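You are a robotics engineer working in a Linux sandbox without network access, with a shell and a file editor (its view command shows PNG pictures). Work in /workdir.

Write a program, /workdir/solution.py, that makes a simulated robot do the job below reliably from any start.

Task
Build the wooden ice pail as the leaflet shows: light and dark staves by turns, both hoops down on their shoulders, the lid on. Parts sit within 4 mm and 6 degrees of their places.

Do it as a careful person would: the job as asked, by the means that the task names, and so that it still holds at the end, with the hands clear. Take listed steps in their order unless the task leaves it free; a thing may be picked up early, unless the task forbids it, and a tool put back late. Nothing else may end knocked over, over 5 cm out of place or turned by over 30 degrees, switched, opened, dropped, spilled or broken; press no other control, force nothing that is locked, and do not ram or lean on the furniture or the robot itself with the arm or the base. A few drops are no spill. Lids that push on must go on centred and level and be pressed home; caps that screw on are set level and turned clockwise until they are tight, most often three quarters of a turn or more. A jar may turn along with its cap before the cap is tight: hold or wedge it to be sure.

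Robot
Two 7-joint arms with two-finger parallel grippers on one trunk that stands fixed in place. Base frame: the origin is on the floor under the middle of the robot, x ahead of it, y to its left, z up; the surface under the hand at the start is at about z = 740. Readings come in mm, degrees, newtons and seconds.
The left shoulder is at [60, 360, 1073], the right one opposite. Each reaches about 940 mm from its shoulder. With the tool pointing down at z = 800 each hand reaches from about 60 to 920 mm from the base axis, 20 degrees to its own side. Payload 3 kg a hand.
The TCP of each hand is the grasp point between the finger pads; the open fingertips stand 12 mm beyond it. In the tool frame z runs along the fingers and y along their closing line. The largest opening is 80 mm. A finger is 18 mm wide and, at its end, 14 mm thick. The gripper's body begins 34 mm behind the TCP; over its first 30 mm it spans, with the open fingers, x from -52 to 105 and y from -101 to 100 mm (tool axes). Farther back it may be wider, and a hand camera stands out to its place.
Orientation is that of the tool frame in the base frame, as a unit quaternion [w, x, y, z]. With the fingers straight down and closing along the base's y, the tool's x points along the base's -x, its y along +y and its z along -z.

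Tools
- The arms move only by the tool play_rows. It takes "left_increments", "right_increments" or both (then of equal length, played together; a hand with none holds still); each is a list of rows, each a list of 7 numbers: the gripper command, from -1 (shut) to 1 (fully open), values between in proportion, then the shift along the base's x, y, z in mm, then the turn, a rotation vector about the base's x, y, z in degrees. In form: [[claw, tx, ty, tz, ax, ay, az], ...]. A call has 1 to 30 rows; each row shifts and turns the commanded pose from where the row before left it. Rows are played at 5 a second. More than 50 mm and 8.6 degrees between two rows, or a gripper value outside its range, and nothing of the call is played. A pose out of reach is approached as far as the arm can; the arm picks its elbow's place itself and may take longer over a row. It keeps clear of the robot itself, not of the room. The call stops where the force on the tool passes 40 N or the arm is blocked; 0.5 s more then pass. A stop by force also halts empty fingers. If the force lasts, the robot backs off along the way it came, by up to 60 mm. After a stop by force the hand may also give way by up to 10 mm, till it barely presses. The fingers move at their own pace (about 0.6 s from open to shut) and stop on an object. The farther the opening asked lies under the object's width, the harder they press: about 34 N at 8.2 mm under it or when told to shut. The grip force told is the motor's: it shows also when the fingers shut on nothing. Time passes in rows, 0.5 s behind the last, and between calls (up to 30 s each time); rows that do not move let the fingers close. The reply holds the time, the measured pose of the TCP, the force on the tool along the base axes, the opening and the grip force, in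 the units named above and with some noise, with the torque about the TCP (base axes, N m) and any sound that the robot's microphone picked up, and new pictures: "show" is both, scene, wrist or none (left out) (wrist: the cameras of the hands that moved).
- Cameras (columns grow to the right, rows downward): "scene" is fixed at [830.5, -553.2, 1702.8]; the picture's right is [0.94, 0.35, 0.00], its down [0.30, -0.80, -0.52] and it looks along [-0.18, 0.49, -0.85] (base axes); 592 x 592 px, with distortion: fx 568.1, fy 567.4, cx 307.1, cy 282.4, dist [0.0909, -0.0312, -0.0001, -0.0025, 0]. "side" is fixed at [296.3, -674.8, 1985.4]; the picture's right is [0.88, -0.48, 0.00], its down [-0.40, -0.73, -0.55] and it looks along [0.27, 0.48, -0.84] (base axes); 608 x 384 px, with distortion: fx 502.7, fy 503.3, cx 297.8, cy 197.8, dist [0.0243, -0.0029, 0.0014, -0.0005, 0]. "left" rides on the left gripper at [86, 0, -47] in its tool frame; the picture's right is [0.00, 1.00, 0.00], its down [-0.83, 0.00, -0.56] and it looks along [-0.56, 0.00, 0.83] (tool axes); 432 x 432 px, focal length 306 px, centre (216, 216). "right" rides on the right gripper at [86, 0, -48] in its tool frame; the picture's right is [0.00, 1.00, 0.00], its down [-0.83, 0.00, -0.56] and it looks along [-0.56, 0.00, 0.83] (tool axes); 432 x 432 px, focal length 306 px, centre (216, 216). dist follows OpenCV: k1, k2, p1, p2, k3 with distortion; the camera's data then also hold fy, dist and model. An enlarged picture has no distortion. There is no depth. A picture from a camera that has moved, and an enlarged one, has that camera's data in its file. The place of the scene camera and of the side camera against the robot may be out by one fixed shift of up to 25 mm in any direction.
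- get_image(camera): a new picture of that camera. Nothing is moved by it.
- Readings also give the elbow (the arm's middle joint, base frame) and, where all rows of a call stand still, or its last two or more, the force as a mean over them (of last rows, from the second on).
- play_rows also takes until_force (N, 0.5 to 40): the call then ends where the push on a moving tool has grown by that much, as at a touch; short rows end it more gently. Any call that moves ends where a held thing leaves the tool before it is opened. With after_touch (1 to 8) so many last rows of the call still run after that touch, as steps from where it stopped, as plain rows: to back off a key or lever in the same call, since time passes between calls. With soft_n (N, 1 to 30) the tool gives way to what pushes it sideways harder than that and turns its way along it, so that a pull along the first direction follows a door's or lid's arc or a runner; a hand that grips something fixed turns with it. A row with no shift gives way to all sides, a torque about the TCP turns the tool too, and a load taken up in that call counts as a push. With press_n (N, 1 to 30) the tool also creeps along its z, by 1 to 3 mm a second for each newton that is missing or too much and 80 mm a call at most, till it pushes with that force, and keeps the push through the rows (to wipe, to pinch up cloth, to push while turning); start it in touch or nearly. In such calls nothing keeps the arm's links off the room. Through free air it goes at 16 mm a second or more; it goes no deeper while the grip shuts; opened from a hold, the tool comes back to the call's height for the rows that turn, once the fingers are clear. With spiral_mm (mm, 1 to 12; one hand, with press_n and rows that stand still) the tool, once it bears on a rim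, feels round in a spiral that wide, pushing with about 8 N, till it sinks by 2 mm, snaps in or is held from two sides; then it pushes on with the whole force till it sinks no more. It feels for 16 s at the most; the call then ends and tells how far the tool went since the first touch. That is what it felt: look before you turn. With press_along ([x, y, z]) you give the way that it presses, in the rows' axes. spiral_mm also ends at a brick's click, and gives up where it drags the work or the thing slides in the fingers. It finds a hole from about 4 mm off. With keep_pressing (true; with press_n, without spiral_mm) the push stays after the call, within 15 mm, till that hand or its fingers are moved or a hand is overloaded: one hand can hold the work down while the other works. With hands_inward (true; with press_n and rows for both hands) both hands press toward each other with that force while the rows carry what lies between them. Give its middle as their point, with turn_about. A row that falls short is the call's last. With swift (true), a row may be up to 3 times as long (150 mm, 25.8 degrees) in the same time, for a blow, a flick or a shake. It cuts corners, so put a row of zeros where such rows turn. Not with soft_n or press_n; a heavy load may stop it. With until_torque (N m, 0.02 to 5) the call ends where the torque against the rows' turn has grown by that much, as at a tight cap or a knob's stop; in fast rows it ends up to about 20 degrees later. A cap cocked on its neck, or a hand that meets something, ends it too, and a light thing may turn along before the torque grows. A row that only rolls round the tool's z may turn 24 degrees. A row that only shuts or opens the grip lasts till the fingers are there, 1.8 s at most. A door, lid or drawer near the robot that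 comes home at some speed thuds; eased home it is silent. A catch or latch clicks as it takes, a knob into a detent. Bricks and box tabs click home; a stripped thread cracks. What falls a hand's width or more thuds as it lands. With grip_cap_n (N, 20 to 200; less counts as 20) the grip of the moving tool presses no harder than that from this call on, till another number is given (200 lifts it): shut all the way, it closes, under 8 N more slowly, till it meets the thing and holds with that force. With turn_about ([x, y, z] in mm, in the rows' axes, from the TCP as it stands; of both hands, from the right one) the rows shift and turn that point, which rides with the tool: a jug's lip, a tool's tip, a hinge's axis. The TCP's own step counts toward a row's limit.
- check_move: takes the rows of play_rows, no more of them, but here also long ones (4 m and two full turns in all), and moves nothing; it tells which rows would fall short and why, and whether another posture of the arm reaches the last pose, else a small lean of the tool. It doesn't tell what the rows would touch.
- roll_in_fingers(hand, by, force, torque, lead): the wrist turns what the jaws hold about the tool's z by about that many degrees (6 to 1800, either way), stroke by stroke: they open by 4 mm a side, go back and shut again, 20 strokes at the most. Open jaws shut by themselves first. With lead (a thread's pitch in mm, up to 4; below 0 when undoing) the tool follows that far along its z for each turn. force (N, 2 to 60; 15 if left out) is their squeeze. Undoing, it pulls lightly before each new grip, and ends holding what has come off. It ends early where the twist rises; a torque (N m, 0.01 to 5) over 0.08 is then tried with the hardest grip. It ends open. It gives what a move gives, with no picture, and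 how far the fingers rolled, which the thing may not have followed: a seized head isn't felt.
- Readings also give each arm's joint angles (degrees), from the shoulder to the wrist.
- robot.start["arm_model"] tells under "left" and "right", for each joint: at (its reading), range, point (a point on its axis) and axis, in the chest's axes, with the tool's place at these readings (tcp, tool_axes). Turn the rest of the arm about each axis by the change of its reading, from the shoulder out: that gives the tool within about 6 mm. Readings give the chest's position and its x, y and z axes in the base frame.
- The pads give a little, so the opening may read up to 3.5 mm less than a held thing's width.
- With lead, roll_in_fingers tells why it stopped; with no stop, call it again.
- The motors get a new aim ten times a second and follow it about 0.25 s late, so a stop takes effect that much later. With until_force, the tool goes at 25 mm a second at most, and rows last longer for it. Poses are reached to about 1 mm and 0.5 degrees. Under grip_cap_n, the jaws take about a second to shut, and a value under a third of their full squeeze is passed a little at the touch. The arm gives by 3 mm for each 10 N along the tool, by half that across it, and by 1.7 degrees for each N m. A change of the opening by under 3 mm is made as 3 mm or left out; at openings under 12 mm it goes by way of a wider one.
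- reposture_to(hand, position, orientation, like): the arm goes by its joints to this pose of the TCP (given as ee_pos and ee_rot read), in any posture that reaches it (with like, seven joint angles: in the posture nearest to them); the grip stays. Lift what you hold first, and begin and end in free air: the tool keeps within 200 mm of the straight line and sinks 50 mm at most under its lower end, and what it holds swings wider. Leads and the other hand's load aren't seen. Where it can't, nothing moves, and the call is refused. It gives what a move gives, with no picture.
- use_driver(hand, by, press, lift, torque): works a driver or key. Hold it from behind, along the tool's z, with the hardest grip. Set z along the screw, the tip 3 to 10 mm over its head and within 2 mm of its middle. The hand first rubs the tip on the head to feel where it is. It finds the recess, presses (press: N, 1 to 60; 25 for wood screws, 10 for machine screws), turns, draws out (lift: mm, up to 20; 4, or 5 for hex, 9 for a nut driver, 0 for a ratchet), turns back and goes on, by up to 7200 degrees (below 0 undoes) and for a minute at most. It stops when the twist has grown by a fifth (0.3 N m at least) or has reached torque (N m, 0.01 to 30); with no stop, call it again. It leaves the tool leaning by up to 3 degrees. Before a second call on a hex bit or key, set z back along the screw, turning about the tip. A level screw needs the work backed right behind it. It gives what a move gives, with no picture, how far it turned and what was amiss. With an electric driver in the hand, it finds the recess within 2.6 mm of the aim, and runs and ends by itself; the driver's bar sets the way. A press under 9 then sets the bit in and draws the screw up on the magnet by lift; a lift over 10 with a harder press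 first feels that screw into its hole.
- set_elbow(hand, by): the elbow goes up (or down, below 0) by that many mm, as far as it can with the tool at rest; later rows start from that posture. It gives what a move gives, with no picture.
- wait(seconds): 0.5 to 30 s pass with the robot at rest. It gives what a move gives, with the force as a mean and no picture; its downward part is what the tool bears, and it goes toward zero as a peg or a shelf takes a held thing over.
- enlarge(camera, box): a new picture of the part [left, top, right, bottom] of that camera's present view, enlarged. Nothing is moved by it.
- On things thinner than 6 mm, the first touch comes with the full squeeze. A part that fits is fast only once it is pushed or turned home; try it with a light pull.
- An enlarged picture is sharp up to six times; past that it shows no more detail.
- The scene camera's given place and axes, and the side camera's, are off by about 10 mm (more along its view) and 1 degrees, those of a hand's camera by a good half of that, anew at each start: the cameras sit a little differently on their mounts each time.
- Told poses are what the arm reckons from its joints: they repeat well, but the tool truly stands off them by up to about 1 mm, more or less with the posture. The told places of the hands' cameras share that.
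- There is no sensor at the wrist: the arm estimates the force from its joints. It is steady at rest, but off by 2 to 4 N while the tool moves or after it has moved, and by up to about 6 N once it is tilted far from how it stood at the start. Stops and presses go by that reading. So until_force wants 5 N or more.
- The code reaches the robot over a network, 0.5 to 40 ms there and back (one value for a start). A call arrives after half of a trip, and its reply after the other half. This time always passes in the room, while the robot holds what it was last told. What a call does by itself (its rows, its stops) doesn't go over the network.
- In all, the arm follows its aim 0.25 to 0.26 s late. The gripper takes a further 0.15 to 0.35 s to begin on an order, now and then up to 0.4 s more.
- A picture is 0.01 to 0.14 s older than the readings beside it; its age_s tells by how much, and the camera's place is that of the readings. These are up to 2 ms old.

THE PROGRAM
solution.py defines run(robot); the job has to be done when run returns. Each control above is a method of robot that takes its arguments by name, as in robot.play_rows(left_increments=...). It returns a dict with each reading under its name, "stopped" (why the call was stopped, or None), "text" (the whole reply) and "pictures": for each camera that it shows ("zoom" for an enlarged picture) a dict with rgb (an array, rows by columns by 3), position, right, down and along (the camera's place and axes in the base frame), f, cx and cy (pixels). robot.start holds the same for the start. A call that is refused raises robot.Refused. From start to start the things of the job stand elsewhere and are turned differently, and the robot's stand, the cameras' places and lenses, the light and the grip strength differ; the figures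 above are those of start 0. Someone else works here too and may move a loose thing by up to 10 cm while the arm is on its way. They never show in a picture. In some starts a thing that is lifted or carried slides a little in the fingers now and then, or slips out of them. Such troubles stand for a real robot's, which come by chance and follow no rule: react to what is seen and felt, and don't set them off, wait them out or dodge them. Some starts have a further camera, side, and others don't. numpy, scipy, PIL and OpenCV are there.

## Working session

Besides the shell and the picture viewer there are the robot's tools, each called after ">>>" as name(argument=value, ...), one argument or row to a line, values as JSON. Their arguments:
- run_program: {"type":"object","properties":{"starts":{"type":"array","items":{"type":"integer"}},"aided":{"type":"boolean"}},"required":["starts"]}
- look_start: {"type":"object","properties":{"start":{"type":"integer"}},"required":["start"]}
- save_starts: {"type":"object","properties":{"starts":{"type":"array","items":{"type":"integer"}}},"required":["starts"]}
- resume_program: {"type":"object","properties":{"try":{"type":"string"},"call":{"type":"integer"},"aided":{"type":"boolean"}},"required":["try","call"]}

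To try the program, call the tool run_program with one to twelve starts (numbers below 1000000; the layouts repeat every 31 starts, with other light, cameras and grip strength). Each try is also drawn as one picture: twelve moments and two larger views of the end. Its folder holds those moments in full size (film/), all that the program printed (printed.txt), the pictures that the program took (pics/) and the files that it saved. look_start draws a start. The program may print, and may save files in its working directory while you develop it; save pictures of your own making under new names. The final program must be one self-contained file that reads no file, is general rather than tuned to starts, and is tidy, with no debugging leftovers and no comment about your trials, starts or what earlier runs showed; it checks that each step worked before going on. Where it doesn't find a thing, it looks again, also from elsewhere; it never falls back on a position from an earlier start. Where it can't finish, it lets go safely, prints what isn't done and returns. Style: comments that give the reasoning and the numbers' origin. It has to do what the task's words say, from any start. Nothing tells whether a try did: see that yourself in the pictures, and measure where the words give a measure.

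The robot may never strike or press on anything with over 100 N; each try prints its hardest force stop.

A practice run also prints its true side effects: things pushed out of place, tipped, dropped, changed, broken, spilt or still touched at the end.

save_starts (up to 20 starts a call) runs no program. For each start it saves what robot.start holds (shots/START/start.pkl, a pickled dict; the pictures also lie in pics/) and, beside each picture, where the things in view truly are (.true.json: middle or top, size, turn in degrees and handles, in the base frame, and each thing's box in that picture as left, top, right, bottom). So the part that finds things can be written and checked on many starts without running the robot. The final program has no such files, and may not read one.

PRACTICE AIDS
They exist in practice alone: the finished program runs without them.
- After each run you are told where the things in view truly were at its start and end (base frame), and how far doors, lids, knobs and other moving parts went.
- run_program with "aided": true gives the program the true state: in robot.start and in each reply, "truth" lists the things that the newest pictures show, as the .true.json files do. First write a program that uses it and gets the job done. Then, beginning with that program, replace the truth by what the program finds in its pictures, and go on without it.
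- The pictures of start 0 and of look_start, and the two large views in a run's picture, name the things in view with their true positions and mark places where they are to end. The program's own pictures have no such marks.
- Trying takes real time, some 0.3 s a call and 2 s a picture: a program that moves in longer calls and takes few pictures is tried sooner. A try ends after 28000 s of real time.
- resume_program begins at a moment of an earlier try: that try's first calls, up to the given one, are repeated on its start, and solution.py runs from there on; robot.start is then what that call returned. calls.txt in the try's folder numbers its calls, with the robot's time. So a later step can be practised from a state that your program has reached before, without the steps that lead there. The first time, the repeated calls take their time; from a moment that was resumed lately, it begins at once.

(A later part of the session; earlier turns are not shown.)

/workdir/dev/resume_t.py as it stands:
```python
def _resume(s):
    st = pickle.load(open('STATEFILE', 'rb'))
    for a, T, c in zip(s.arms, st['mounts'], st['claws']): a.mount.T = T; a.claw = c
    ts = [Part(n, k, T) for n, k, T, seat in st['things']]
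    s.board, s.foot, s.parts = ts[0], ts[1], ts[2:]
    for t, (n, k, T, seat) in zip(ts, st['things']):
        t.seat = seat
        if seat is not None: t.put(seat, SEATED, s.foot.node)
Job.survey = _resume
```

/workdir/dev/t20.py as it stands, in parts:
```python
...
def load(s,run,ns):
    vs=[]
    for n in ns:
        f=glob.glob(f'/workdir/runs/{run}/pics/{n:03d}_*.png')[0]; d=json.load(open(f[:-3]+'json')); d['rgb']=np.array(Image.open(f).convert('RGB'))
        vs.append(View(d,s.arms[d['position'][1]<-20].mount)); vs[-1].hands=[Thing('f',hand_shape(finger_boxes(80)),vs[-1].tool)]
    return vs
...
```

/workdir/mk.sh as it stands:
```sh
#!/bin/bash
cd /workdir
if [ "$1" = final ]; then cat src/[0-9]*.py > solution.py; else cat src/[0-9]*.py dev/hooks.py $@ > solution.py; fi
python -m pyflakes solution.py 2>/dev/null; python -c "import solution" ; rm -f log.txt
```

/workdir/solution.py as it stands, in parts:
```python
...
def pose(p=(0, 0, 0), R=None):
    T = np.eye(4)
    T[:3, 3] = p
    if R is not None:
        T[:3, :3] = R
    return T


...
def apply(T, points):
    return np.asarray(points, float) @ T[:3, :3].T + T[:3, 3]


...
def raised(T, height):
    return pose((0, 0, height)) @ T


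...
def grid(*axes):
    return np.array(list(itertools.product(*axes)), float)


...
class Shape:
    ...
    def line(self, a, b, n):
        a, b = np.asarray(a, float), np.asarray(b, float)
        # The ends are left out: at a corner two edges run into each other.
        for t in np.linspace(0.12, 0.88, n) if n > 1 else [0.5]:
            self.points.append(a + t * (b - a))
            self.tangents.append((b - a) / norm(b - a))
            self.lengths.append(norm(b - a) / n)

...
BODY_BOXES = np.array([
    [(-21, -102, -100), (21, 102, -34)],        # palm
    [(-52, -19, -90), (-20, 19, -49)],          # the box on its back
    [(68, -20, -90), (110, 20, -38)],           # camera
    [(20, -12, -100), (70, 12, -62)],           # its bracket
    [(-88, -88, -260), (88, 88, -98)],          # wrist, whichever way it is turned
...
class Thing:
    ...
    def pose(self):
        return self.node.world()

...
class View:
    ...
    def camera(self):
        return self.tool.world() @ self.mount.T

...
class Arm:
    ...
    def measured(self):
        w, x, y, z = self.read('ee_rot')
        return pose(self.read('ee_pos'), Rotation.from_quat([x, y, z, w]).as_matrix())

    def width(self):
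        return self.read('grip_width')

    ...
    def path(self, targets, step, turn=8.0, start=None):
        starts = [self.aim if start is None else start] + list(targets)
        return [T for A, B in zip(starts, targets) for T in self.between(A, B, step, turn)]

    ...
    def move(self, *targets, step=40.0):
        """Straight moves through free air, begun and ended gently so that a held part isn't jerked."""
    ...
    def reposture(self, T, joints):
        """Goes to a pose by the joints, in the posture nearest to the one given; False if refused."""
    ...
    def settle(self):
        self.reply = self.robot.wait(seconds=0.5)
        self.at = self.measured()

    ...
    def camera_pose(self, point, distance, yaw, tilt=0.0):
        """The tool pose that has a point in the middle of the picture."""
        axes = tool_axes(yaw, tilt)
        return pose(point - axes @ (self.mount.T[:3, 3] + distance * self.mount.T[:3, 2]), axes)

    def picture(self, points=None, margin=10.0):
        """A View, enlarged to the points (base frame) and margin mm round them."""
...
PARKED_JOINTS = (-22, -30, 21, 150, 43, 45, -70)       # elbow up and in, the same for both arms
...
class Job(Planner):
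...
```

```bash
cd /workdir; cat lg.py; for s in 62 50 64 65 66 67; do echo "== $s"; grep -n "plan black hoop\|took black\|SETBACK\|lower False" runs/030_start$s/log.txt | cut -c1-220; done
```

```text
import re,sys
r,a,b=sys.argv[1],int(sys.argv[2]),int(sys.argv[3]); w=int(sys.argv[4]) if len(sys.argv)>4 else 200
skip=re.compile(r'\] +(board|foot|light stave|dark stave|liner|lid|drain plate|brass hoop|black hoop) \[|PARTS|hands free')
for l in open(f'runs/{r}/log.txt'):
    m=re.match(r'\[\s*(\d+)',l)
    if m and a<=int(m.group(1))<=b and not skip.search(l):
        l=re.sub(r'\s+',' ',l.rstrip()).replace('the force on the tool changed by as much as','touch').replace('[ ','[')
        print(l[:w])
== 62
123:[ 344 t 533.9]  plan black hoop left dislike 16 slot 0 [720.53 -26.29] yaw 37>14 tilt 11>11 stretch 568 602 []
126:[ 355 t 554.8]   took black hoop w 15.8 f 23.1 inhand [ 0.47 -0.14 -0.09  0.    0.    0.  ] [] F [0.5, 1.4, 0.5]
148:[ 424 t 661.5]    SETBACK in take the liner is not where it was []
184:[ 495 t 796.4]    SETBACK in lift the right arm was stopped on its way: stopped in row 5 (right hand): the held thing left the tool; the commanded pose is now the measured one []
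== 50
33:[  69 t 117.0]   lower False off [-0.44 -1.24  1.87  0.05  0.08 -0.15] F [0.5, -1.5, 0.5] [0.08, 0.22, -0.12]
126:[ 361 t 548.3]  plan black hoop left dislike 16 slot 0 [711.5  -43.75] yaw 2>12 tilt 11>11 stretch 520 603 []
129:[ 372 t 567.9]   took black hoop w 16.0 f 21.3 inhand [ 0.86  0.23 -0.26 -0.34 -0.24  0.03] [] F [2.0, -1.3, 1.0]
133:[ 388 t 591.9]   lower False off [-0.3   0.5   1.91 -0.01  0.1   0.16] F [0.6, -1.7, -2.0] [-0.02, 0.37, 0.01]
137:[ 405 t 613.2]   lower False off [-0.89  0.58  2.13 -0.03  0.07  0.18] F [-0.3, -3.2, -4.1] [0.27, 0.33, -0.11]
141:[ 422 t 634.5]   lower False off [-0.76  0.5   2.53  0.13 -0.06  0.06] F [1.2, -0.9, -0.2] [-0.03, 0.46, 0.02]
142:[ 426 t 640.5]   SETBACK in add the black hoop does not go in []
163:[ 459 t 702.8]  plan black hoop left dislike 16 slot 0 [711.5  -43.97] yaw 2>12 tilt 11>11 stretch 521 603 []
166:[ 470 t 749.3]   took black hoop w 16.0 f 21.3 inhand [ 0.02 -0.1   0.1   0.03  0.46  0.34] [] F [-0.9, -1.4, 0.9]
170:[ 486 t 773.9]   lower False off [-1.8   0.61  2.55 -0.02 -0.09 -0.1 ] F [0.9, 0.4, -2.4] [-0.29, 0.6, -0.06]
174:[ 503 t 795.4]   lower False off [-0.42 -0.59  1.97  0.09  0.08 -0.25] F [1.6, -0.5, -2.9] [0.06, 0.55, 0.0]
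178:[ 520 t 816.8]   lower False off [-0.34  0.16  2.03 -0.01  0.09  0.23] F [0.9, -2.5, 0.1] [0.19, 0.47, -0.03]
179:[ 524 t 822.8]   SETBACK in add the black hoop does not go in []
201:[ 556 t 884.7]  plan black hoop left dislike 16 slot 0 [711.66 -43.87] yaw 2>12 tilt 11>11 stretch 523 603 []
204:[ 564 t 927.1]    SETBACK in take the black hoop is not where it was []
224:[ 588 t 961.6]  plan black hoop left dislike 16 slot -90 [711.69 -43.84] yaw 6>-78 tilt 11>11 stretch 580 607 ['liner']
235:[ 614 t1033.1]  plan black hoop left dislike 16 slot -90 [711.69 -43.84] yaw 6>-78 tilt 11>11 stretch 580 607 []
239:[ 625 t1050.5]   took black hoop w 16.0 f 21.0 inhand [-0.01 -0.1  -0.1  -0.01  0.   -0.11] [] F [-0.2, -1.3, 1.0]
== 64
124:[ 343 t 520.2]  plan black hoop left dislike 16 slot 90 [719.89 -15.6 ] yaw -64>-77 tilt 11>11 stretch 596 602 []
127:[ 354 t 539.5]   took black hoop w 16.0 f 21.4 inhand [ 0.38  0.22 -0.38 -0.14  0.23 -0.05] [] F [-2.0, -2.1, -0.4]
== 65
123:[ 344 t 525.4]  plan black hoop left dislike 16 slot 180 [726.43  -5.4 ] yaw -43>18 tilt 10>11 stretch 549 601 []
126:[ 355 t 545.0]   took black hoop w 15.8 f 28.2 inhand [-0.09  0.07 -0.08 -0.11  0.04  0.01] [] F [1.9, 0.7, -1.3]
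130:[ 369 t 566.1]   lower False off [ 0.63  0.26 43.48 -0.2  -0.06 -0.04] F [1.4, 1.6, -1.8] [-0.27, 0.45, -0.04]
134:[ 386 t 586.1]   lower False off [ 0.11  0.34  2.69  0.2  -0.07 -0.18] F [1.3, -0.5, -2.5] [-0.08, 0.17, -0.05]
138:[ 403 t 607.6]   lower False off [ 0.76 -0.88  3.1  -0.24  0.26 -0.01] F [-0.3, -1.7, -2.6] [0.09, 0.24, -0.12]
139:[ 407 t 613.6]   SETBACK in add the black hoop does not go in []
160:[ 439 t 675.3]  plan black hoop left dislike 16 slot 180 [725.55  -5.68] yaw -43>17 tilt 11>11 stretch 551 599 []
163:[ 450 t 722.1]   took black hoop w 15.8 f 27.6 inhand [-0.08  0.21  0.02  0.   -0.   -0.  ] [] F [-0.9, -2.1, -0.1]
165:[ 452 t 725.6]    SETBACK in lift the left arm was stopped on its way: stopped in row 6 (left hand): the held thing left the tool; the commanded pose is now the measured one []
185:[ 478 t 758.4]  plan black hoop left dislike 16 slot 180 [725.52  -5.85] yaw -42>17 tilt 11>11 stretch 548 599 []
188:[ 489 t 805.0]   took black hoop w 15.8 f 28.4 inhand [ 0.13  0.15 -0.03 -0.13  0.31 -0.03] [] F [2.5, 0.8, -0.5]
192:[ 505 t 830.2]   lower False off [ 0.23 -0.48  2.31  0.01 -0.12 -0.01] F [0.6, 0.0, -2.4] [-0.07, 0.47, -0.17]
196:[ 522 t 852.0]   lower False off [ 0.68 -0.35  2.65 -0.05 -0.01  0.05] F [0.9, -2.0, -1.8] [0.14, 0.25, 0.06]
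200:[ 539 t 873.6]   lower False off [ 0.54 -0.24  3.4   0.04  0.08 -0.18] F [-0.5, 0.6, -2.1] [-0.09, 0.21, -0.17]
201:[ 543 t 879.6]   SETBACK in add the black hoop does not go in []
222:[ 575 t 942.5]  plan black hoop left dislike 34 slot 180 [725.91  -5.89] yaw -42>17 tilt 23>23 stretch 529 580 []
225:[ 586 t 988.9]   took black hoop w 15.8 f 28.0 inhand [ 0.61  0.25 -0.15 -0.1   0.04  0.02] [] F [0.6, 1.9, 2.0]
229:[ 600 t1010.3]   lower False off [ 0.04 -0.84 42.94 -0.12  0.09  0.2 ] F [0.7, 1.0, -1.5] [-0.28, 0.38, -0.08]
233:[ 616 t1028.0]   lower False off [-0.03  0.09 41.48 -0.01  0.41 -0.  ] F [0.8, 1.2, -3.9] [-0.13, 0.36, -0.22]
270:[ 739 t1211.8]   lower False off [ 0.21 -0.9   2.1  -0.13 -0.01  0.07] F [-0.9, -1.7, 1.2] [0.12, -0.18, 0.11]
== 66
31:[  56 t  98.3]    SETBACK in lift the left arm was stopped on its way: stopped in row 7 (left hand): the held thing left the tool; the commanded pose is now the measured one []
77:[ 145 t 257.0]    SETBACK in lift the left arm was stopped on its way: stopped in row 7 (left hand): the held thing left the tool; the commanded pose is now the measured one []
166:[ 381 t 630.4]    SETBACK in lift the right arm was stopped on its way: stopped in row 9 (right hand): the held thing left the tool; the commanded pose is now the measured one []
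219:[ 511 t 853.4]  plan black hoop left dislike 16 slot -90 [683.59 -82.62] yaw 68>-84 tilt 11>11 stretch 618 609 ['liner']
226:[ 524 t 876.5]     SETBACK in lift the left arm was stopped on its way: stopped in row 4 (left hand): the held thing left the tool; the commanded pose is now the measured one []
246:[ 550 t 909.9]  plan black hoop left dislike 16 slot -90 [683.73 -83.03] yaw 68>-84 tilt 11>11 stretch 618 609 ['liner']
257:[ 576 t 981.5]  plan black hoop left dislike 16 slot -90 [683.73 -83.03] yaw 68>-84 tilt 11>11 stretch 618 609 []
260:[ 587 t1000.4]   took black hoop w 15.9 f 22.0 inhand [ 0.78 -0.33 -0.36  0.1   0.07  0.05] [] F [-1.2, -2.6, 3.3]
== 67
124:[ 343 t 523.8]  plan black hoop left dislike 16 slot 90 [694.14 -70.86] yaw -90>-82 tilt 11>11 stretch 669 610 []
127:[ 354 t 543.6]   took black hoop w 15.9 f 26.7 inhand [ 0.1   0.   -0.02 -0.    0.   -0.  ] [] F [-1.2, 2.0, 1.0]
131:[ 370 t 567.5]   lower False off [ 0.18 -0.03  2.74 -0.    0.09  0.36] F [-0.8, 1.9, -1.4] [0.03, -0.13, 0.12]
135:[ 387 t 588.8]   lower False off [ 0.06  0.19  2.44  0.19  0.03 -0.2 ] F [-1.3, 1.2, -0.5] [0.19, -0.12, 0.18]
139:[ 404 t 610.6]   lower False off [ 0.2   0.22  2.43  0.07  0.21 -0.05] F [-2.0, 0.6, 1.4] [0.28, -0.13, 0.06]
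140:[ 408 t 616.6]   SETBACK in add the black hoop does not go in []
161:[ 440 t 678.1]  plan black hoop left dislike 16 slot 90 [694.3 -71.5] yaw -89>-82 tilt 11>11 stretch 671 610 []
164:[ 451 t 725.9]   took black hoop w 15.9 f 25.7 inhand [ 0.18 -0.2  -0.14 -0.41 -0.25 -0.04] [] F [-0.4, 1.1, 1.0]
166:[ 453 t 729.5]    SETBACK in lift the left arm was stopped on its way: stopped in row 8 (left hand): the held thing left the tool; the commanded pose is now the measured one []
186:[ 479 t 763.0]  plan black hoop left dislike 16 slot 90 [694.28 -71.46] yaw -89>-82 tilt 11>11 stretch 672 610 []
189:[ 490 t 810.2]   took black hoop w 15.9 f 26.0 inhand [0.81 0.42 0.05 0.   0.   0.  ] [] F [-1.3, 2.4, 0.8]
193:[ 506 t 834.5]   lower False off [-0.33 -0.46  2.01  0.17  0.12  0.12] F [-1.5, 0.6, -0.5] [0.21, -0.16, 0.08]
```

```bash
cd /workdir; python lg.py 030_start50 361 426 230; echo; python lg.py 030_start67 343 410 230; echo;  python lg.py 030_start67 489 530 230; echo; python lg.py 030_start65 575 640 230
```

```text
[361 t 548.3] plan black hoop left dislike 16 slot 0 [711.5 -43.75] yaw 2>12 tilt 11>11 stretch 520 603 []
[365 t 556.4] look black hoop True [762.96 282.65 749.24 0.02 -0.17 1.67] [0.8, 0.8]
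[369 t 563.7] look black hoop True [762.9 282.67 749.33 0.04 -0.09 1.79] [0.78, 0.71]
[372 t 567.9] took black hoop w 16.0 f 21.3 inhand [0.86 0.23 -0.26 -0.34 -0.24 0.03] [] F [2.0, -1.3, 1.0]
[388 t 591.9] STOP row 7 (left hand): touch w [0.6, -1.7, -2.0] [636.2, -59.5, 819.0] w 16.0 []
[388 t 591.9] lower False off [-0.3 0.5 1.91 -0.01 0.1 0.16] F [0.6, -1.7, -2.0] [-0.02, 0.37, 0.01]
[405 t 613.2] STOP row 7 (left hand): touch w [-0.3, -3.2, -4.1] [635.8, -59.6, 819.1] w 16.0 []
[405 t 613.2] lower False off [-0.89 0.58 2.13 -0.03 0.07 0.18] F [-0.3, -3.2, -4.1] [0.27, 0.33, -0.11]
[422 t 634.5] STOP row 6 (left hand): touch w [1.2, -0.9, -0.2] [636.5, -59.3, 819.0] w 16.0 []
[422 t 634.5] lower False off [-0.76 0.5 2.53 0.13 -0.06 0.06] F [1.2, -0.9, -0.2] [-0.03, 0.46, 0.02]
[426 t 640.5] SETBACK in add the black hoop does not go in []

[343 t 523.8] plan black hoop left dislike 16 slot 90 [694.14 -70.86] yaw -90>-82 tilt 11>11 stretch 669 610 []
[347 t 532.0] look black hoop True [811.45 268.82 749.04 -0.23 -0.16 90.47] [0.75, 0.75, 0.75]
[351 t 539.4] look black hoop True [811.39 269.16 749.42 0.01 -0.19 90.55] [0.7, 0.63]
[354 t 543.6] took black hoop w 15.9 f 26.7 inhand [0.1 0. -0.02 -0. 0. -0. ] [] F [-1.2, 2.0, 1.0]
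[370 t 567.5] STOP row 6 (left hand): touch w [-0.8, 1.9, -1.4] [683.8, 5.2, 818.7] w 15.9 []
[370 t 567.5] lower False off [0.18 -0.03 2.74 -0. 0.09 0.36] F [-0.8, 1.9, -1.4] [0.03, -0.13, 0.12]
[387 t 588.8] STOP row 6 (left hand): touch w [-1.3, 1.2, -0.5] [684.6, 5.4, 818.9] w 15.9 []
[387 t 588.8] lower False off [0.06 0.19 2.44 0.19 0.03 -0.2 ] F [-1.3, 1.2, -0.5] [0.19, -0.12, 0.18]
[404 t 610.6] STOP row 6 (left hand): touch w [-2.0, 0.6, 1.4] [684.5, 5.9, 818.8] w 15.9 []
[404 t 610.6] lower False off [0.2 0.22 2.43 0.07 0.21 -0.05] F [-2.0, 0.6, 1.4] [0.28, -0.13, 0.06]
[408 t 616.6] SETBACK in add the black hoop does not go in []
[409 t 617.3] put back

[490 t 810.2] took black hoop w 15.9 f 26.0 inhand [0.81 0.42 0.05 0. 0. 0. ] [] F [-1.3, 2.4, 0.8]
[506 t 834.5] STOP row 7 (left hand): touch w [-1.5, 0.6, -0.5] [685.0, 5.4, 818.8] w 15.9 []
[506 t 834.5] lower False off [-0.33 -0.46 2.01 0.17 0.12 0.12] F [-1.5, 0.6, -0.5] [0.21, -0.16, 0.08]
[523 t 856.6] STOP row 8 (left hand): touch w [-0.3, 1.0, 0.0] [684.2, 5.6, 818.7] w 15.9 []
[523 t 856.6] lower True off [0.3 0.06 1.71 0.04 0.11 0.25] F [-0.3, 1.0, 0.0] [0.15, 0.09, 0.15]

[575 t 942.5] plan black hoop left dislike 34 slot 180 [725.91 -5.89] yaw -42>17 tilt 23>23 stretch 529 580 []
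[579 t 977.4] look black hoop True [767.9 353.66 749.45 -0.13 -0.07 138.31] [0.78, 0.78, 0.77]
[583 t 984.7] look black hoop True [767.9 353.68 749.49 0.05 0.18 138.09] [0.76, 0.74]
[586 t 988.9] took black hoop w 15.8 f 28.0 inhand [0.61 0.25 -0.15 -0.1 0.04 0.02] [] F [0.6, 1.9, 2.0]
[600 t1010.3] STOP row 7 (left hand): touch w [0.7, 1.0, -1.5] [652.9, -29.4, 859.4] w 15.8 []
[600 t1010.3] lower False off [0.04 -0.84 42.94 -0.12 0.09 0.2 ] F [0.7, 1.0, -1.5] [-0.28, 0.38, -0.08]
[616 t1028.0] STOP row 3 (left hand): touch w [0.8, 1.2, -3.9] [652.9, -30.4, 857.7] w 15.8 []
[616 t1028.0] lower False off [-0.03 0.09 41.48 -0.01 0.41 -0. ] F [0.8, 1.2, -3.9] [-0.13, 0.36, -0.22]
[633 t1048.7] STOP row 7 (left hand): touch w [0.7, -0.2, -0.3] [652.0, -30.9, 815.3] w 15.8 []
[633 t1048.7] lower True off [0.89 -0.32 1.18 0.18 -0.04 -0.01] F [0.7, -0.2, -0.3] [-0.2, 0.44, -0.11]
```

```bash
cd /workdir; for f in runs/022_start*/log.txt runs/030_start*/log.txt; do awk '/plan black hoop/{p=1; s=$0} /plan brass/{p=0} p&&/lower /{print FILENAME, substr(s, index(s,"tilt"), 12), substr($0, index($0,"lower"), 60)}' $f; done | cut -c6-
```

```text
022_start33/log.txt tilt 12>12 s lower True off [ 0.71  0.28  0.78 -0.2   0.13 -0.16] F [-0.3
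022_start35/log.txt tilt 14>12 s lower True off [ 0.12  0.67  0.34  0.07 -0.13  0.08] F [-0.3
022_start36/log.txt tilt 12>12 s lower False off [ 0.28 -0.56  7.86 -0.12  0.31  0.09] F [1.3
022_start36/log.txt tilt 12>12 s lower True off [-0.03 -0.48 -0.01 -0.11  0.08 -0.13] F [2.7,
022_start44/log.txt tilt 12>12 s lower True off [ 0.25  0.18  0.14 -0.04 -0.13 -0.01] F [-1.8
022_start46/log.txt tilt 12>12 s lower True off [ 0.69 -0.42 -0.01  0.04  0.04 -0.15] F [-0.8
022_start47/log.txt tilt 11>12 s lower True off [ 0.23  0.54  0.71  0.05 -0.07 -0.19] F [-0.3
022_start51/log.txt tilt 12>12 s lower True off [ 0.18  0.16  0.34  0.06 -0.17  0.13] F [1.4,
022_start57/log.txt tilt 12>12 s lower True off [ 0.22 -0.19  0.1  -0.14  0.09  0.18] F [0.7,
022_start58/log.txt tilt 12>12 s lower True off [ 0.41  0.19  0.08  0.04 -0.27 -0.02] F [0.5,
022_start59/log.txt tilt 13>12 s lower True off [-0.3  -0.09  0.34  0.12 -0.26 -0.06] F [0.9,
022_start60/log.txt tilt 12>12 s lower True off [-0.16 -0.    1.16  0.11  0.2   0.09] F [0.1,
030_start50/log.txt tilt 11>11 s lower False off [-0.3   0.5   1.91 -0.01  0.1   0.16] F [0.6
030_start50/log.txt tilt 11>11 s lower False off [-0.89  0.58  2.13 -0.03  0.07  0.18] F [-0.
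030_start50/log.txt tilt 11>11 s lower False off [-0.76  0.5   2.53  0.13 -0.06  0.06] F [1.2
030_start50/log.txt tilt 11>11 s lower False off [-1.8   0.61  2.55 -0.02 -0.09 -0.1 ] F [0.9
030_start50/log.txt tilt 11>11 s lower False off [-0.42 -0.59  1.97  0.09  0.08 -0.25] F [1.6
030_start50/log.txt tilt 11>11 s lower False off [-0.34  0.16  2.03 -0.01  0.09  0.23] F [0.9
030_start50/log.txt tilt 11>11 s lower True off [-0.72  0.23  0.87  0.22 -0.01  0.11] F [-2.1
030_start62/log.txt tilt 11>11 s lower True off [-0.96 -0.01  0.52 -0.01 -0.04  0.27] F [0.2,
030_start64/log.txt tilt 11>11 s lower True off [-0.55  0.03  1.78  0.26 -0.02 -0.06] F [-0.2
030_start65/log.txt tilt 10>11 s lower False off [ 0.63  0.26 43.48 -0.2  -0.06 -0.04] F [1.4
030_start65/log.txt tilt 10>11 s lower False off [ 0.11  0.34  2.69  0.2  -0.07 -0.18] F [1.3
030_start65/log.txt tilt 10>11 s lower False off [ 0.76 -0.88  3.1  -0.24  0.26 -0.01] F [-0.
030_start65/log.txt tilt 11>11 s lower False off [ 0.23 -0.48  2.31  0.01 -0.12 -0.01] F [0.6
030_start65/log.txt tilt 11>11 s lower False off [ 0.68 -0.35  2.65 -0.05 -0.01  0.05] F [0.9
030_start65/log.txt tilt 11>11 s lower False off [ 0.54 -0.24  3.4   0.04  0.08 -0.18] F [-0.
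030_start65/log.txt tilt 23>23 s lower False off [ 0.04 -0.84 42.94 -0.12  0.09  0.2 ] F [0.7
030_start65/log.txt tilt 23>23 s lower False off [-0.03  0.09 41.48 -0.01  0.41 -0.  ] F [0.8
030_start65/log.txt tilt 23>23 s lower True off [ 0.89 -0.32  1.18  0.18 -0.04 -0.01] F [0.7,
030_start66/log.txt tilt 11>11 s lower True off [ 0.34  0.79  1.95  0.06 -0.15 -0.02] F [-0.8
030_start67/log.txt tilt 11>11 s lower False off [ 0.18 -0.03  2.74 -0.    0.09  0.36] F [-0.
030_start67/log.txt tilt 11>11 s lower False off [ 0.06  0.19  2.44  0.19  0.03 -0.2 ] F [-1.
030_start67/log.txt tilt 11>11 s lower False off [ 0.2   0.22  2.43  0.07  0.21 -0.05] F [-2.
030_start67/log.txt tilt 11>11 s lower False off [-0.33 -0.46  2.01  0.17  0.12  0.12] F [-1.
030_start67/log.txt tilt 11>11 s lower True off [0.3  0.06 1.71 0.04 0.11 0.25] F [-0.3, 1.0,
```

```bash
cd /workdir; cat rs.sh; ls dev; for f in runs/022_start*/log.txt runs/030_start*/log.txt; do awk '/plan brass hoop/{p=1; s=$0} /plan liner/{p=0} p&&/lower /{print FILENAME, substr(s, index(s,"tilt"), 12), substr($0, index($0,"lower"), 50)}' $f; done | cut -c6-; for s in 62 50 64 65 66 67; do echo == $s; awk '/plan (black|brass) hoop/{p=1; print substr($0,1,130)} /plan liner/{p=0} p&&/meas /{print substr($0, 1, 150)}' runs/030_start$s/log.txt | head -9; done
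```

```text
#!/bin/bash
# rs.sh RUN CALL [extra]
cd /workdir; f=$(printf "/workdir/runs/$1/state%04d.pkl" $2)
python - "$f" <<'PY'
import sys,pickle,base64
b=base64.b64encode(open(sys.argv[1],'rb').read()).decode()
s=open('/workdir/dev/resume_t.py').read().replace("pickle.load(open('STATEFILE', 'rb'))",f"pickle.loads(__import__('base64').b64decode('{b}'))")
open('/workdir/dev/resume.py','w').write(s)
PY
./mk.sh dev/resume.py $3
dl.py
droop.py
drop.py
drop1.py
drop2.py
drop3.py
ex1.py
ex2.py
ex3.py
exlib.py
exp_hoop.py
fake.py
falls0.pkl
falls1.pkl
fit2.py
fit3.py
fitdim.py
foot.pkl
hooks.py
ik.py
lib.py
ofalls0.pkl
ofalls1.pkl
plot.py
reach.py
resume.py
resume_t.py
short.py
t1.py
t10.py
t11.py
t2.py
t20.py
t21.py
t22.py
t23.py
t24.py
t3.py
t4.py
t5.py
t6.py
t7.py
t8.py
t9.py
vis0.py
x.py
x1.py
022_start33/log.txt tilt 0>0 str lower True off [ 0.77 -0.21  0.93 -0.04 -0.07  0.0
022_start35/log.txt tilt 0>-0 st lower True off [-0.13 -0.4   0.5  -0.04 -0.28  0.0
022_start36/log.txt tilt 0>0 str lower True off [ 0.82 -0.69  0.01 -0.03 -0.04 -0.1
022_start44/log.txt tilt 0>-0 st lower True off [ 0.46 -1.24  0.09  0.02  0.06 -0.0
022_start46/log.txt tilt 0>-0 st lower True off [ 0.45  0.12  0.24 -0.    0.04 -0.1
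022_start47/log.txt tilt 1>-0 st lower True off [ 0.45 -0.11  1.44 -0.04 -0.11  0.1
022_start51/log.txt tilt 0>-0 st lower True off [-0.82 -0.15  0.21  0.08 -0.07 -0. 
022_start57/log.txt tilt 0>-0 st lower True off [-1.02 -0.05  0.47 -0.01 -0.14 -0.2
022_start58/log.txt tilt 0>0 str lower True off [-0.72 -0.41  0.56  0.    0.19  0.1
022_start59/log.txt tilt 1>0 str lower True off [-0.17 -0.15  0.26  0.02 -0.07 -0.1
022_start60/log.txt tilt 0>-0 st lower True off [ 0.55  0.15  0.69 -0.   -0.16 -0.1
030_start50/log.txt tilt 6>6 str lower True off [ 0.35 -0.76  0.04 -0.05 -0.07 -0.0
030_start62/log.txt tilt 6>6 str lower True off [ 0.25  0.43  0.55 -0.11  0.02  0.1
030_start64/log.txt tilt 6>6 str lower True off [-0.4   0.34 -0.11 -0.05 -0.04  0.0
030_start65/log.txt tilt 6>6 str lower True off [ 0.07  0.8   0.47 -0.14  0.4  -0.1
030_start66/log.txt tilt 6>6 str lower True off [ 0.03 -0.8   0.29 -0.   -0.11 -0.1
030_start67/log.txt tilt 5>6 str lower True off [-0.75 -0.1   0.84  0.06 -0.23  0.1
== 62
[ 344 t 533.9]  plan black hoop left dislike 16 slot 0 [720.53 -26.29] yaw 37>14 tilt 11>11 stretch 568 602 []
[ 361 t 564.0]    meas True off [ -1.81   0.61 132.82  -0.12   6.47   0.48] inhand [-0.37  0.11  0.65 -0.12  6.49 -0.24] foot [720.34 -26.99 749.3   1
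[ 366 t 571.0]    meas True off [-0.5  -1.12 47.17 -0.08  0.38 -0.26] inhand [-1.03  0.01  1.03  0.2   6.96 -0.06] foot [721.15 -26.92 749.05  13.14] 
[ 380 t 591.5]  plan brass hoop right dislike 9 slot 180 [720.6  -25.91] yaw -15>14 tilt 6>6 stretch 526 561 []
[ 397 t 621.3]    meas True off [ 0.89  0.38 98.23 -0.21 -0.21  0.59] inhand [ 0.49 -0.03 -0.53 -0.1   0.29  0.03] foot [720.8  -26.43 749.35  13.2 ] 
[ 402 t 627.2]    meas True off [ 0.14  0.43 28.36  0.01 -0.08  0.03] inhand [ 0.25 -0.04 -0.37 -0.15  0.28  0.04] foot [721.09 -26.2  749.19  13.29] 
== 50
[ 361 t 548.3]  plan black hoop left dislike 16 slot 0 [711.5  -43.75] yaw 2>12 tilt 11>11 stretch 520 603 []
[ 378 t 576.8]    meas True off [ -0.01   0.19 140.77  -0.57   0.42  -0.03] inhand [ 0.66  0.24 -0.23  0.16  0.24 -0.  ] foot [711.42 -43.57 749.05  1
[ 383 t 583.3]    meas True off [ 0.21  0.23 46.18 -0.3   0.43  0.07] inhand [ 0.69 -0.16 -0.14  0.01  0.63 -0.05] foot [711.44 -43.77 749.1   12.12] 
[ 395 t 598.9]    meas True off [ 0.48 -0.46 91.22 -0.16 -0.27  0.06] inhand [ 1.13 -0.22 -0.27  0.05  0.26 -0.08] foot [711.27 -43.73 749.43  12.15] 
[ 400 t 604.6]    meas True off [ 0.37 -0.28 46.82 -0.15  0.03  0.08] inhand [ 0.86 -0.17 -0.27  0.08  0.59 -0.03] foot [711.48 -43.97 749.11  12.07] 
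[ 412 t 620.2]    meas True off [ 1.07 -0.79 90.96  0.1  -0.3  -0.55] inhand [ 0.83  0.15 -0.15  0.02  0.33  0.02] foot [711.44 -43.51 749.45  12.18] 
[ 417 t 626.0]    meas True off [ 0.03 -0.49 46.35 -0.01  0.24  0.06] inhand [ 1.31 -0.13 -0.53  0.12  0.61 -0.02] foot [711.59 -43.74 748.93  12.08] 
[ 459 t 702.8]  plan black hoop left dislike 16 slot 0 [711.5  -43.97] yaw 2>12 tilt 11>11 stretch 521 603 []
[ 476 t 758.2]    meas True off [ -1.16   0.81 137.81  -0.35   1.85   0.47] inhand [ 0.22  0.24 -0.93  0.21  2.17 -0.08] foot [711.48 -43.66 749.54  1
== 64
[ 343 t 520.2]  plan black hoop left dislike 16 slot 90 [719.89 -15.6 ] yaw -64>-77 tilt 11>11 stretch 596 602 []
[ 360 t 548.4]    meas True off [ -0.43  -0.18 141.12   0.18   0.04  -0.04] inhand [-0.38 -0.13 -0.57  0.23  0.35 -0.08] foot [720.06 -15.78 748.63  1
[ 365 t 554.9]    meas True off [-1.09 -0.37 46.2   0.11  0.18 -0.12] inhand [-0.95 -0.38 -0.51  0.2   0.1   0.05] foot [720.14 -16.16 749.1   12.77] 
[ 379 t 572.9]  plan brass hoop right dislike 9 slot 90 [720.06 -16.01] yaw 117>103 tilt 6>6 stretch 679 638 []
[ 396 t 602.0]    meas True off [-0.93  0.53 98.75 -0.13 -0.03 -0.51] inhand [ 1.18 -0.04 -1.39  0.02 -0.2  -0.  ] foot [721.53 -15.73 749.25  12.82] 
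[ 401 t 607.6]    meas True off [ 0.59 -0.5  28.09  0.34 -0.15  0.13] inhand [ 0.85 -0.   -0.91 -0.04 -0.31 -0.15] foot [721.39 -15.56 748.98  12.83] 
== 65
[ 344 t 525.4]  plan black hoop left dislike 16 slot 180 [726.43  -5.4 ] yaw -43>18 tilt 10>11 stretch 549 601 []
[ 361 t 554.6]    meas True off [ -0.22   0.47 141.53   0.36  -0.3    0.22] inhand [ 0.3  -0.08 -0.98  0.24  0.36 -0.01] foot [725.74  -5.79 749.42  1
[ 366 t 560.9]    meas True off [ 1.98 -0.43 46.99 -1.11 -0.66  0.33] inhand [ 1.76 -0.01 -1.88 -0.91  1.02 -0.18] foot [726.2   -5.74 748.83  17.56] 
[ 376 t 571.6]    meas True off [-2.92  0.63 90.57  0.79  0.53 -0.48] inhand [-0.04  0.03 -0.82  0.03  0.45  0.03] foot [725.6   -6.07 749.47  17.62] 
[ 381 t 577.4]    meas True off [ 0.    0.34 46.7   0.59 -0.42 -0.1 ] inhand [-0.51 -0.13 -0.58  0.35  1.03  0.1 ] foot [726.55  -5.65 748.63  17.61] 
[ 393 t 593.1]    meas True off [-0.08  0.14 91.1   0.04  0.37  0.02] inhand [ 0.26 -0.03 -0.96  0.16  0.52 -0.04] foot [725.86  -5.96 749.48  17.69] 
[ 398 t 599.0]    meas True off [ 1.08 -1.25 46.4  -0.94 -0.74  0.52] inhand [ 1.16  0.13 -1.68 -0.83  1.32 -0.29] foot [726.2   -5.83 749.04  17.65] 
[ 439 t 675.3]  plan black hoop left dislike 16 slot 180 [725.55  -5.68] yaw -43>17 tilt 11>11 stretch 551 599 []
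[ 478 t 758.4]  plan black hoop left dislike 16 slot 180 [725.52  -5.85] yaw -42>17 tilt 11>11 stretch 548 599 []
== 66
[ 511 t 853.4]  plan black hoop left dislike 16 slot -90 [683.59 -82.62] yaw 68>-84 tilt 11>11 stretch 618 609 ['liner']
[ 550 t 909.9]  plan black hoop left dislike 16 slot -90 [683.73 -83.03] yaw 68>-84 tilt 11>11 stretch 618 609 ['liner']
[ 576 t 981.5]  plan black hoop left dislike 16 slot -90 [683.73 -83.03] yaw 68>-84 tilt 11>11 stretch 618 609 []
[ 593 t1011.4]    meas True off [  0.84   1.31 139.91  -0.03   1.08  -0.  ] inhand [ 0.35  0.08 -0.07 -0.    1.26 -0.02] foot [684.01 -82.47 748.61   
[ 598 t1018.0]    meas True off [ 0.33  0.54 47.13  0.19 -0.11  0.03] inhand [ 0.22  0.04  0.05 -0.13  1.15 -0.03] foot [683.89 -82.7  748.84   5.95] 
[ 612 t1037.7]  plan brass hoop right dislike 9 slot 90 [683.74 -82.79] yaw 77>96 tilt 6>6 stretch 647 571 []
[ 629 t1067.0]    meas True off [ 0.21 -0.67 98.09  0.03 -0.23 -0.22] inhand [ 0.49  0.11 -1.03  0.04 -0.12  0.26] foot [684.13 -82.68 748.91   5.78] 
[ 634 t1072.9]    meas True off [ 0.84 -0.45 27.35 -0.03 -0.09  0.37] inhand [ 0.29  0.09 -0.82  0.01 -0.26  0.24] foot [683.6  -82.51 748.75   5.73] 
== 67
[ 343 t 523.8]  plan black hoop left dislike 16 slot 90 [694.14 -70.86] yaw -90>-82 tilt 11>11 stretch 669 610 []
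[ 360 t 552.4]    meas True off [  0.88   1.42 142.24   0.71   0.56  -0.35] inhand [-0.03 -0.21 -1.1   0.44 -0.22 -0.05] foot [694.97 -71.27 749.14   
[ 365 t 559.0]    meas True off [-0.17 -0.86 46.21 -0.42  0.12  0.33] inhand [-0.35  0.05 -0.84 -0.03 -0.3  -0.1 ] foot [694.73 -71.74 749.12   7.73] 
[ 377 t 574.6]    meas True off [-0.4   0.07 90.97  0.09 -0.17 -0.15] inhand [ 0.03  0.1  -1.07  0.08 -0.28 -0.15] foot [694.91 -71.21 749.48   7.73] 
[ 382 t 580.2]    meas True off [-0.27  0.41 46.57  0.16  0.05 -0.31] inhand [-0.79 -0.06 -0.33  0.16 -0.47 -0.01] foot [694.92 -71.99 749.08   7.75] 
[ 394 t 595.9]    meas True off [ 0.37 -0.78 92.14 -0.31 -0.23  0.56] inhand [ 0.04  0.02 -1.24 -0.05 -0.08 -0.33] foot [695.01 -71.77 749.44   7.75] 
[ 399 t 601.9]    meas True off [-0.72 -0.07 46.87 -0.07  0.13 -0.15] inhand [-0.94 -0.03 -0.21  0.07 -0.38 -0.1 ] foot [695.12 -71.78 749.13   7.71] 
[ 440 t 678.1]  plan black hoop left dislike 16 slot 90 [694.3 -71.5] yaw -89>-82 tilt 11>11 stretch 671 610 []
[ 479 t 763.0]  plan black hoop left dislike 16 slot 90 [694.28 -71.46] yaw -89>-82 tilt 11>11 stretch 672 610 []
```

```bash
cd /workdir; cat > /tmp/peek.py <<'E'


def run(robot):
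    job = Job(robot)
    arm = job.arms[1]
    left = job.arms[0]
    print(left.measured().round(2), left.width())
    point = left.measured()[:3, 3] + np.array([12, 3, 42])
    arm.move(arm.camera_pose(point, 330, 102, 66) @ pose((0, 0, -40)) if False else arm.aim)
    for yaw, tilt, dist in ((102, 35, 330), (102, 50, 330)):
        T = arm.camera_pose(point, dist, yaw, tilt)
        T = raised(T, max(0, 905 - T[2, 3]))
        print(T.round(1))
        arm.reposture(T, PARKED_JOINTS)
        arm.settle()
        v = arm.picture(point + grid((-50, 50), (-50, 50), (-55, 40)), 0)
        import pickle
        pickle.dump((v.rgb, v.camera(), v.f, v.centre, left.measured()), open(f'peek{tilt}.pkl', 'wb'))
        cv2.imwrite(f'peek{tilt}.png', cv2.resize(v.rgb, None, fx=2, fy=2, interpolation=cv2.INTER_CUBIC)[::-1, ::-1, ::-1])
E
cat src/[0-9]*.py /tmp/peek.py > solution.py; sed -n 385,392p runs/030_start50/calls.txt | cut -c1-200
```

```text
385 586.3 s play_rows
386 588.2 s play_rows
387 590.1 s play_rows
388 591.9 s play_rows
389 594.2 s play_rows
390 594.9 s play_rows
391 597.2 s play_rows
392 597.9 s play_rows
```

>>> resume_program(
  try="030_start50",
  call=388,
)

```text
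start 50: the program ran to its end; ended at 597 s after 6 calls; force stops 0; side effects: pail stave0 is still touched; pail low is still touched; picture: runs/031_start50/film.png
truly, at the start (base frame, mm): pail foot middle [760.0, -48.0, 764.0], turned -92.0 degrees; light stave middle [617.0, 62.0, 804.0], turned -92.0 degrees; dark stave middle [611.0, -148.0, 804.0], turned -92.0 degrees; light stave middle [620.0, 145.0, 804.0], turned -92.0 degrees; dark stave middle [609.0, -231.0, 804.0], turned -92.0 degrees; light stave middle [622.0, 227.0, 804.0], turned -92.0 degrees; dark stave middle [606.0, -314.0, 804.0], turned -92.0 degrees; light stave middle [625.0, 310.0, 804.0], turned -92.0 degrees; dark stave middle [604.0, -397.0, 804.0], turned -92.0 degrees; black hoop middle [763.0, 282.0, 757.0], turned -178.0 degrees; brass hoop middle [763.0, -378.0, 755.0], turned -171.0 degrees; steel liner middle [746.0, 137.0, 801.0], turned 172.0 degrees; drain plate middle [694.0, -220.0, 793.0], turned -57.0 degrees; pail lid middle [827.0, -208.0, 770.0], turned -92.0 degrees; grey work board middle [730.0, -47.0, 750.0], turned -92.0 degrees; door lever middle [389.0, 622.0, 1021.0], turned to -0.0 degrees (shut 0.0, open 40.0)
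truly, at the end (base frame, mm): pail foot middle [711.0, -44.0, 764.0], turned -78.0 degrees; light stave middle [654.0, -56.0, 814.0], turned -78.0 degrees; dark stave middle [662.0, -12.0, 814.0], turned -123.0 degrees; light stave middle [698.0, 13.0, 814.0], turned -168.0 degrees; dark stave middle [679.0, -93.0, 814.0], turned -33.0 degrees; light stave middle [724.0, -101.0, 814.0], turned 12.0 degrees; dark stave middle [743.0, 5.0, 814.0], turned 147.0 degrees; light stave middle [768.0, -31.0, 814.0], turned 102.0 degrees; dark stave middle [761.0, -75.0, 814.0], turned 57.0 degrees; black hoop middle [711.0, -44.0, 813.0], turned -168.0 degrees; brass hoop middle [763.0, -378.0, 755.0], turned -171.0 degrees; steel liner middle [746.0, 137.0, 801.0], turned 172.0 degrees; drain plate middle [694.0, -220.0, 793.0], turned -57.0 degrees; pail lid middle [827.0, -208.0, 770.0], turned -92.0 degrees; grey work board middle [730.0, -47.0, 750.0], turned -92.0 degrees; ice pail leaflet middle [1063.0, -4.0, 873.0], turned -87.0 degrees
truly, parts that move: door lever turns from 0 (shut) to 40 (open) degrees: -0 at the start, -0 to -0 on the way, -0 at the end
[[-9.600e-01 -2.100e-01  2.000e-01  6.361e+02]
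 [-2.100e-01  9.800e-01  4.000e-02 -5.970e+01]
 [-2.000e-01  0.000e+00 -9.800e-01  8.192e+02]
 [ 0.000e+00  0.000e+00  0.000e+00  1.000e+00]] 16.0
[[ 2.000e-01 -1.000e+00 -1.000e-01  6.919e+02]
 [-8.000e-01 -2.000e-01  6.000e-01 -2.629e+02]
 [-6.000e-01  0.000e+00 -8.000e-01  9.885e+02]
 [ 0.000e+00  0.000e+00  0.000e+00  1.000e+00]]
[[ 1.000e-01 -1.000e+00 -2.000e-01  6.973e+02]
 [-6.000e-01 -2.000e-01  7.000e-01 -2.881e+02]
 [-8.000e-01  0.000e+00 -6.000e-01  9.296e+02]
 [ 0.000e+00  0.000e+00  0.000e+00  1.000e+00]]
```

```bash
cd /workdir; ./mk.sh; cat > /tmp/pk.py <<'E'
import sys; sys.path.insert(0,'/workdir')
from solution import *
rgb,cam,f,c,T=pickle.load(open('runs/031_start50/peek50.pkl','rb'))
k=2.2
im=cv2.resize(rgb,None,fx=k,fy=k,interpolation=cv2.INTER_CUBIC).copy()
im=(255*(im/255.)**0.7).astype(np.uint8)
for b in BODY_BOXES[:2]:
    P=grid(*zip(*b))
    X=apply(inv(cam)@T,P); u=(f*X[:,:2]/X[:,2:]+c+0.5)*k
    for i in range(8):
        for j in range(i):
            if bin(i^j).count('1')==1: cv2.line(im,tuple(int(v) for v in u[i]),tuple(int(v) for v in u[j]),(255,0,0),1,cv2.LINE_AA)
cv2.imwrite('v/a.png',im[::-1,::-1,::-1])
E
python /tmp/pk.py; rm -f log.txt
```

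```text
(no output)
```

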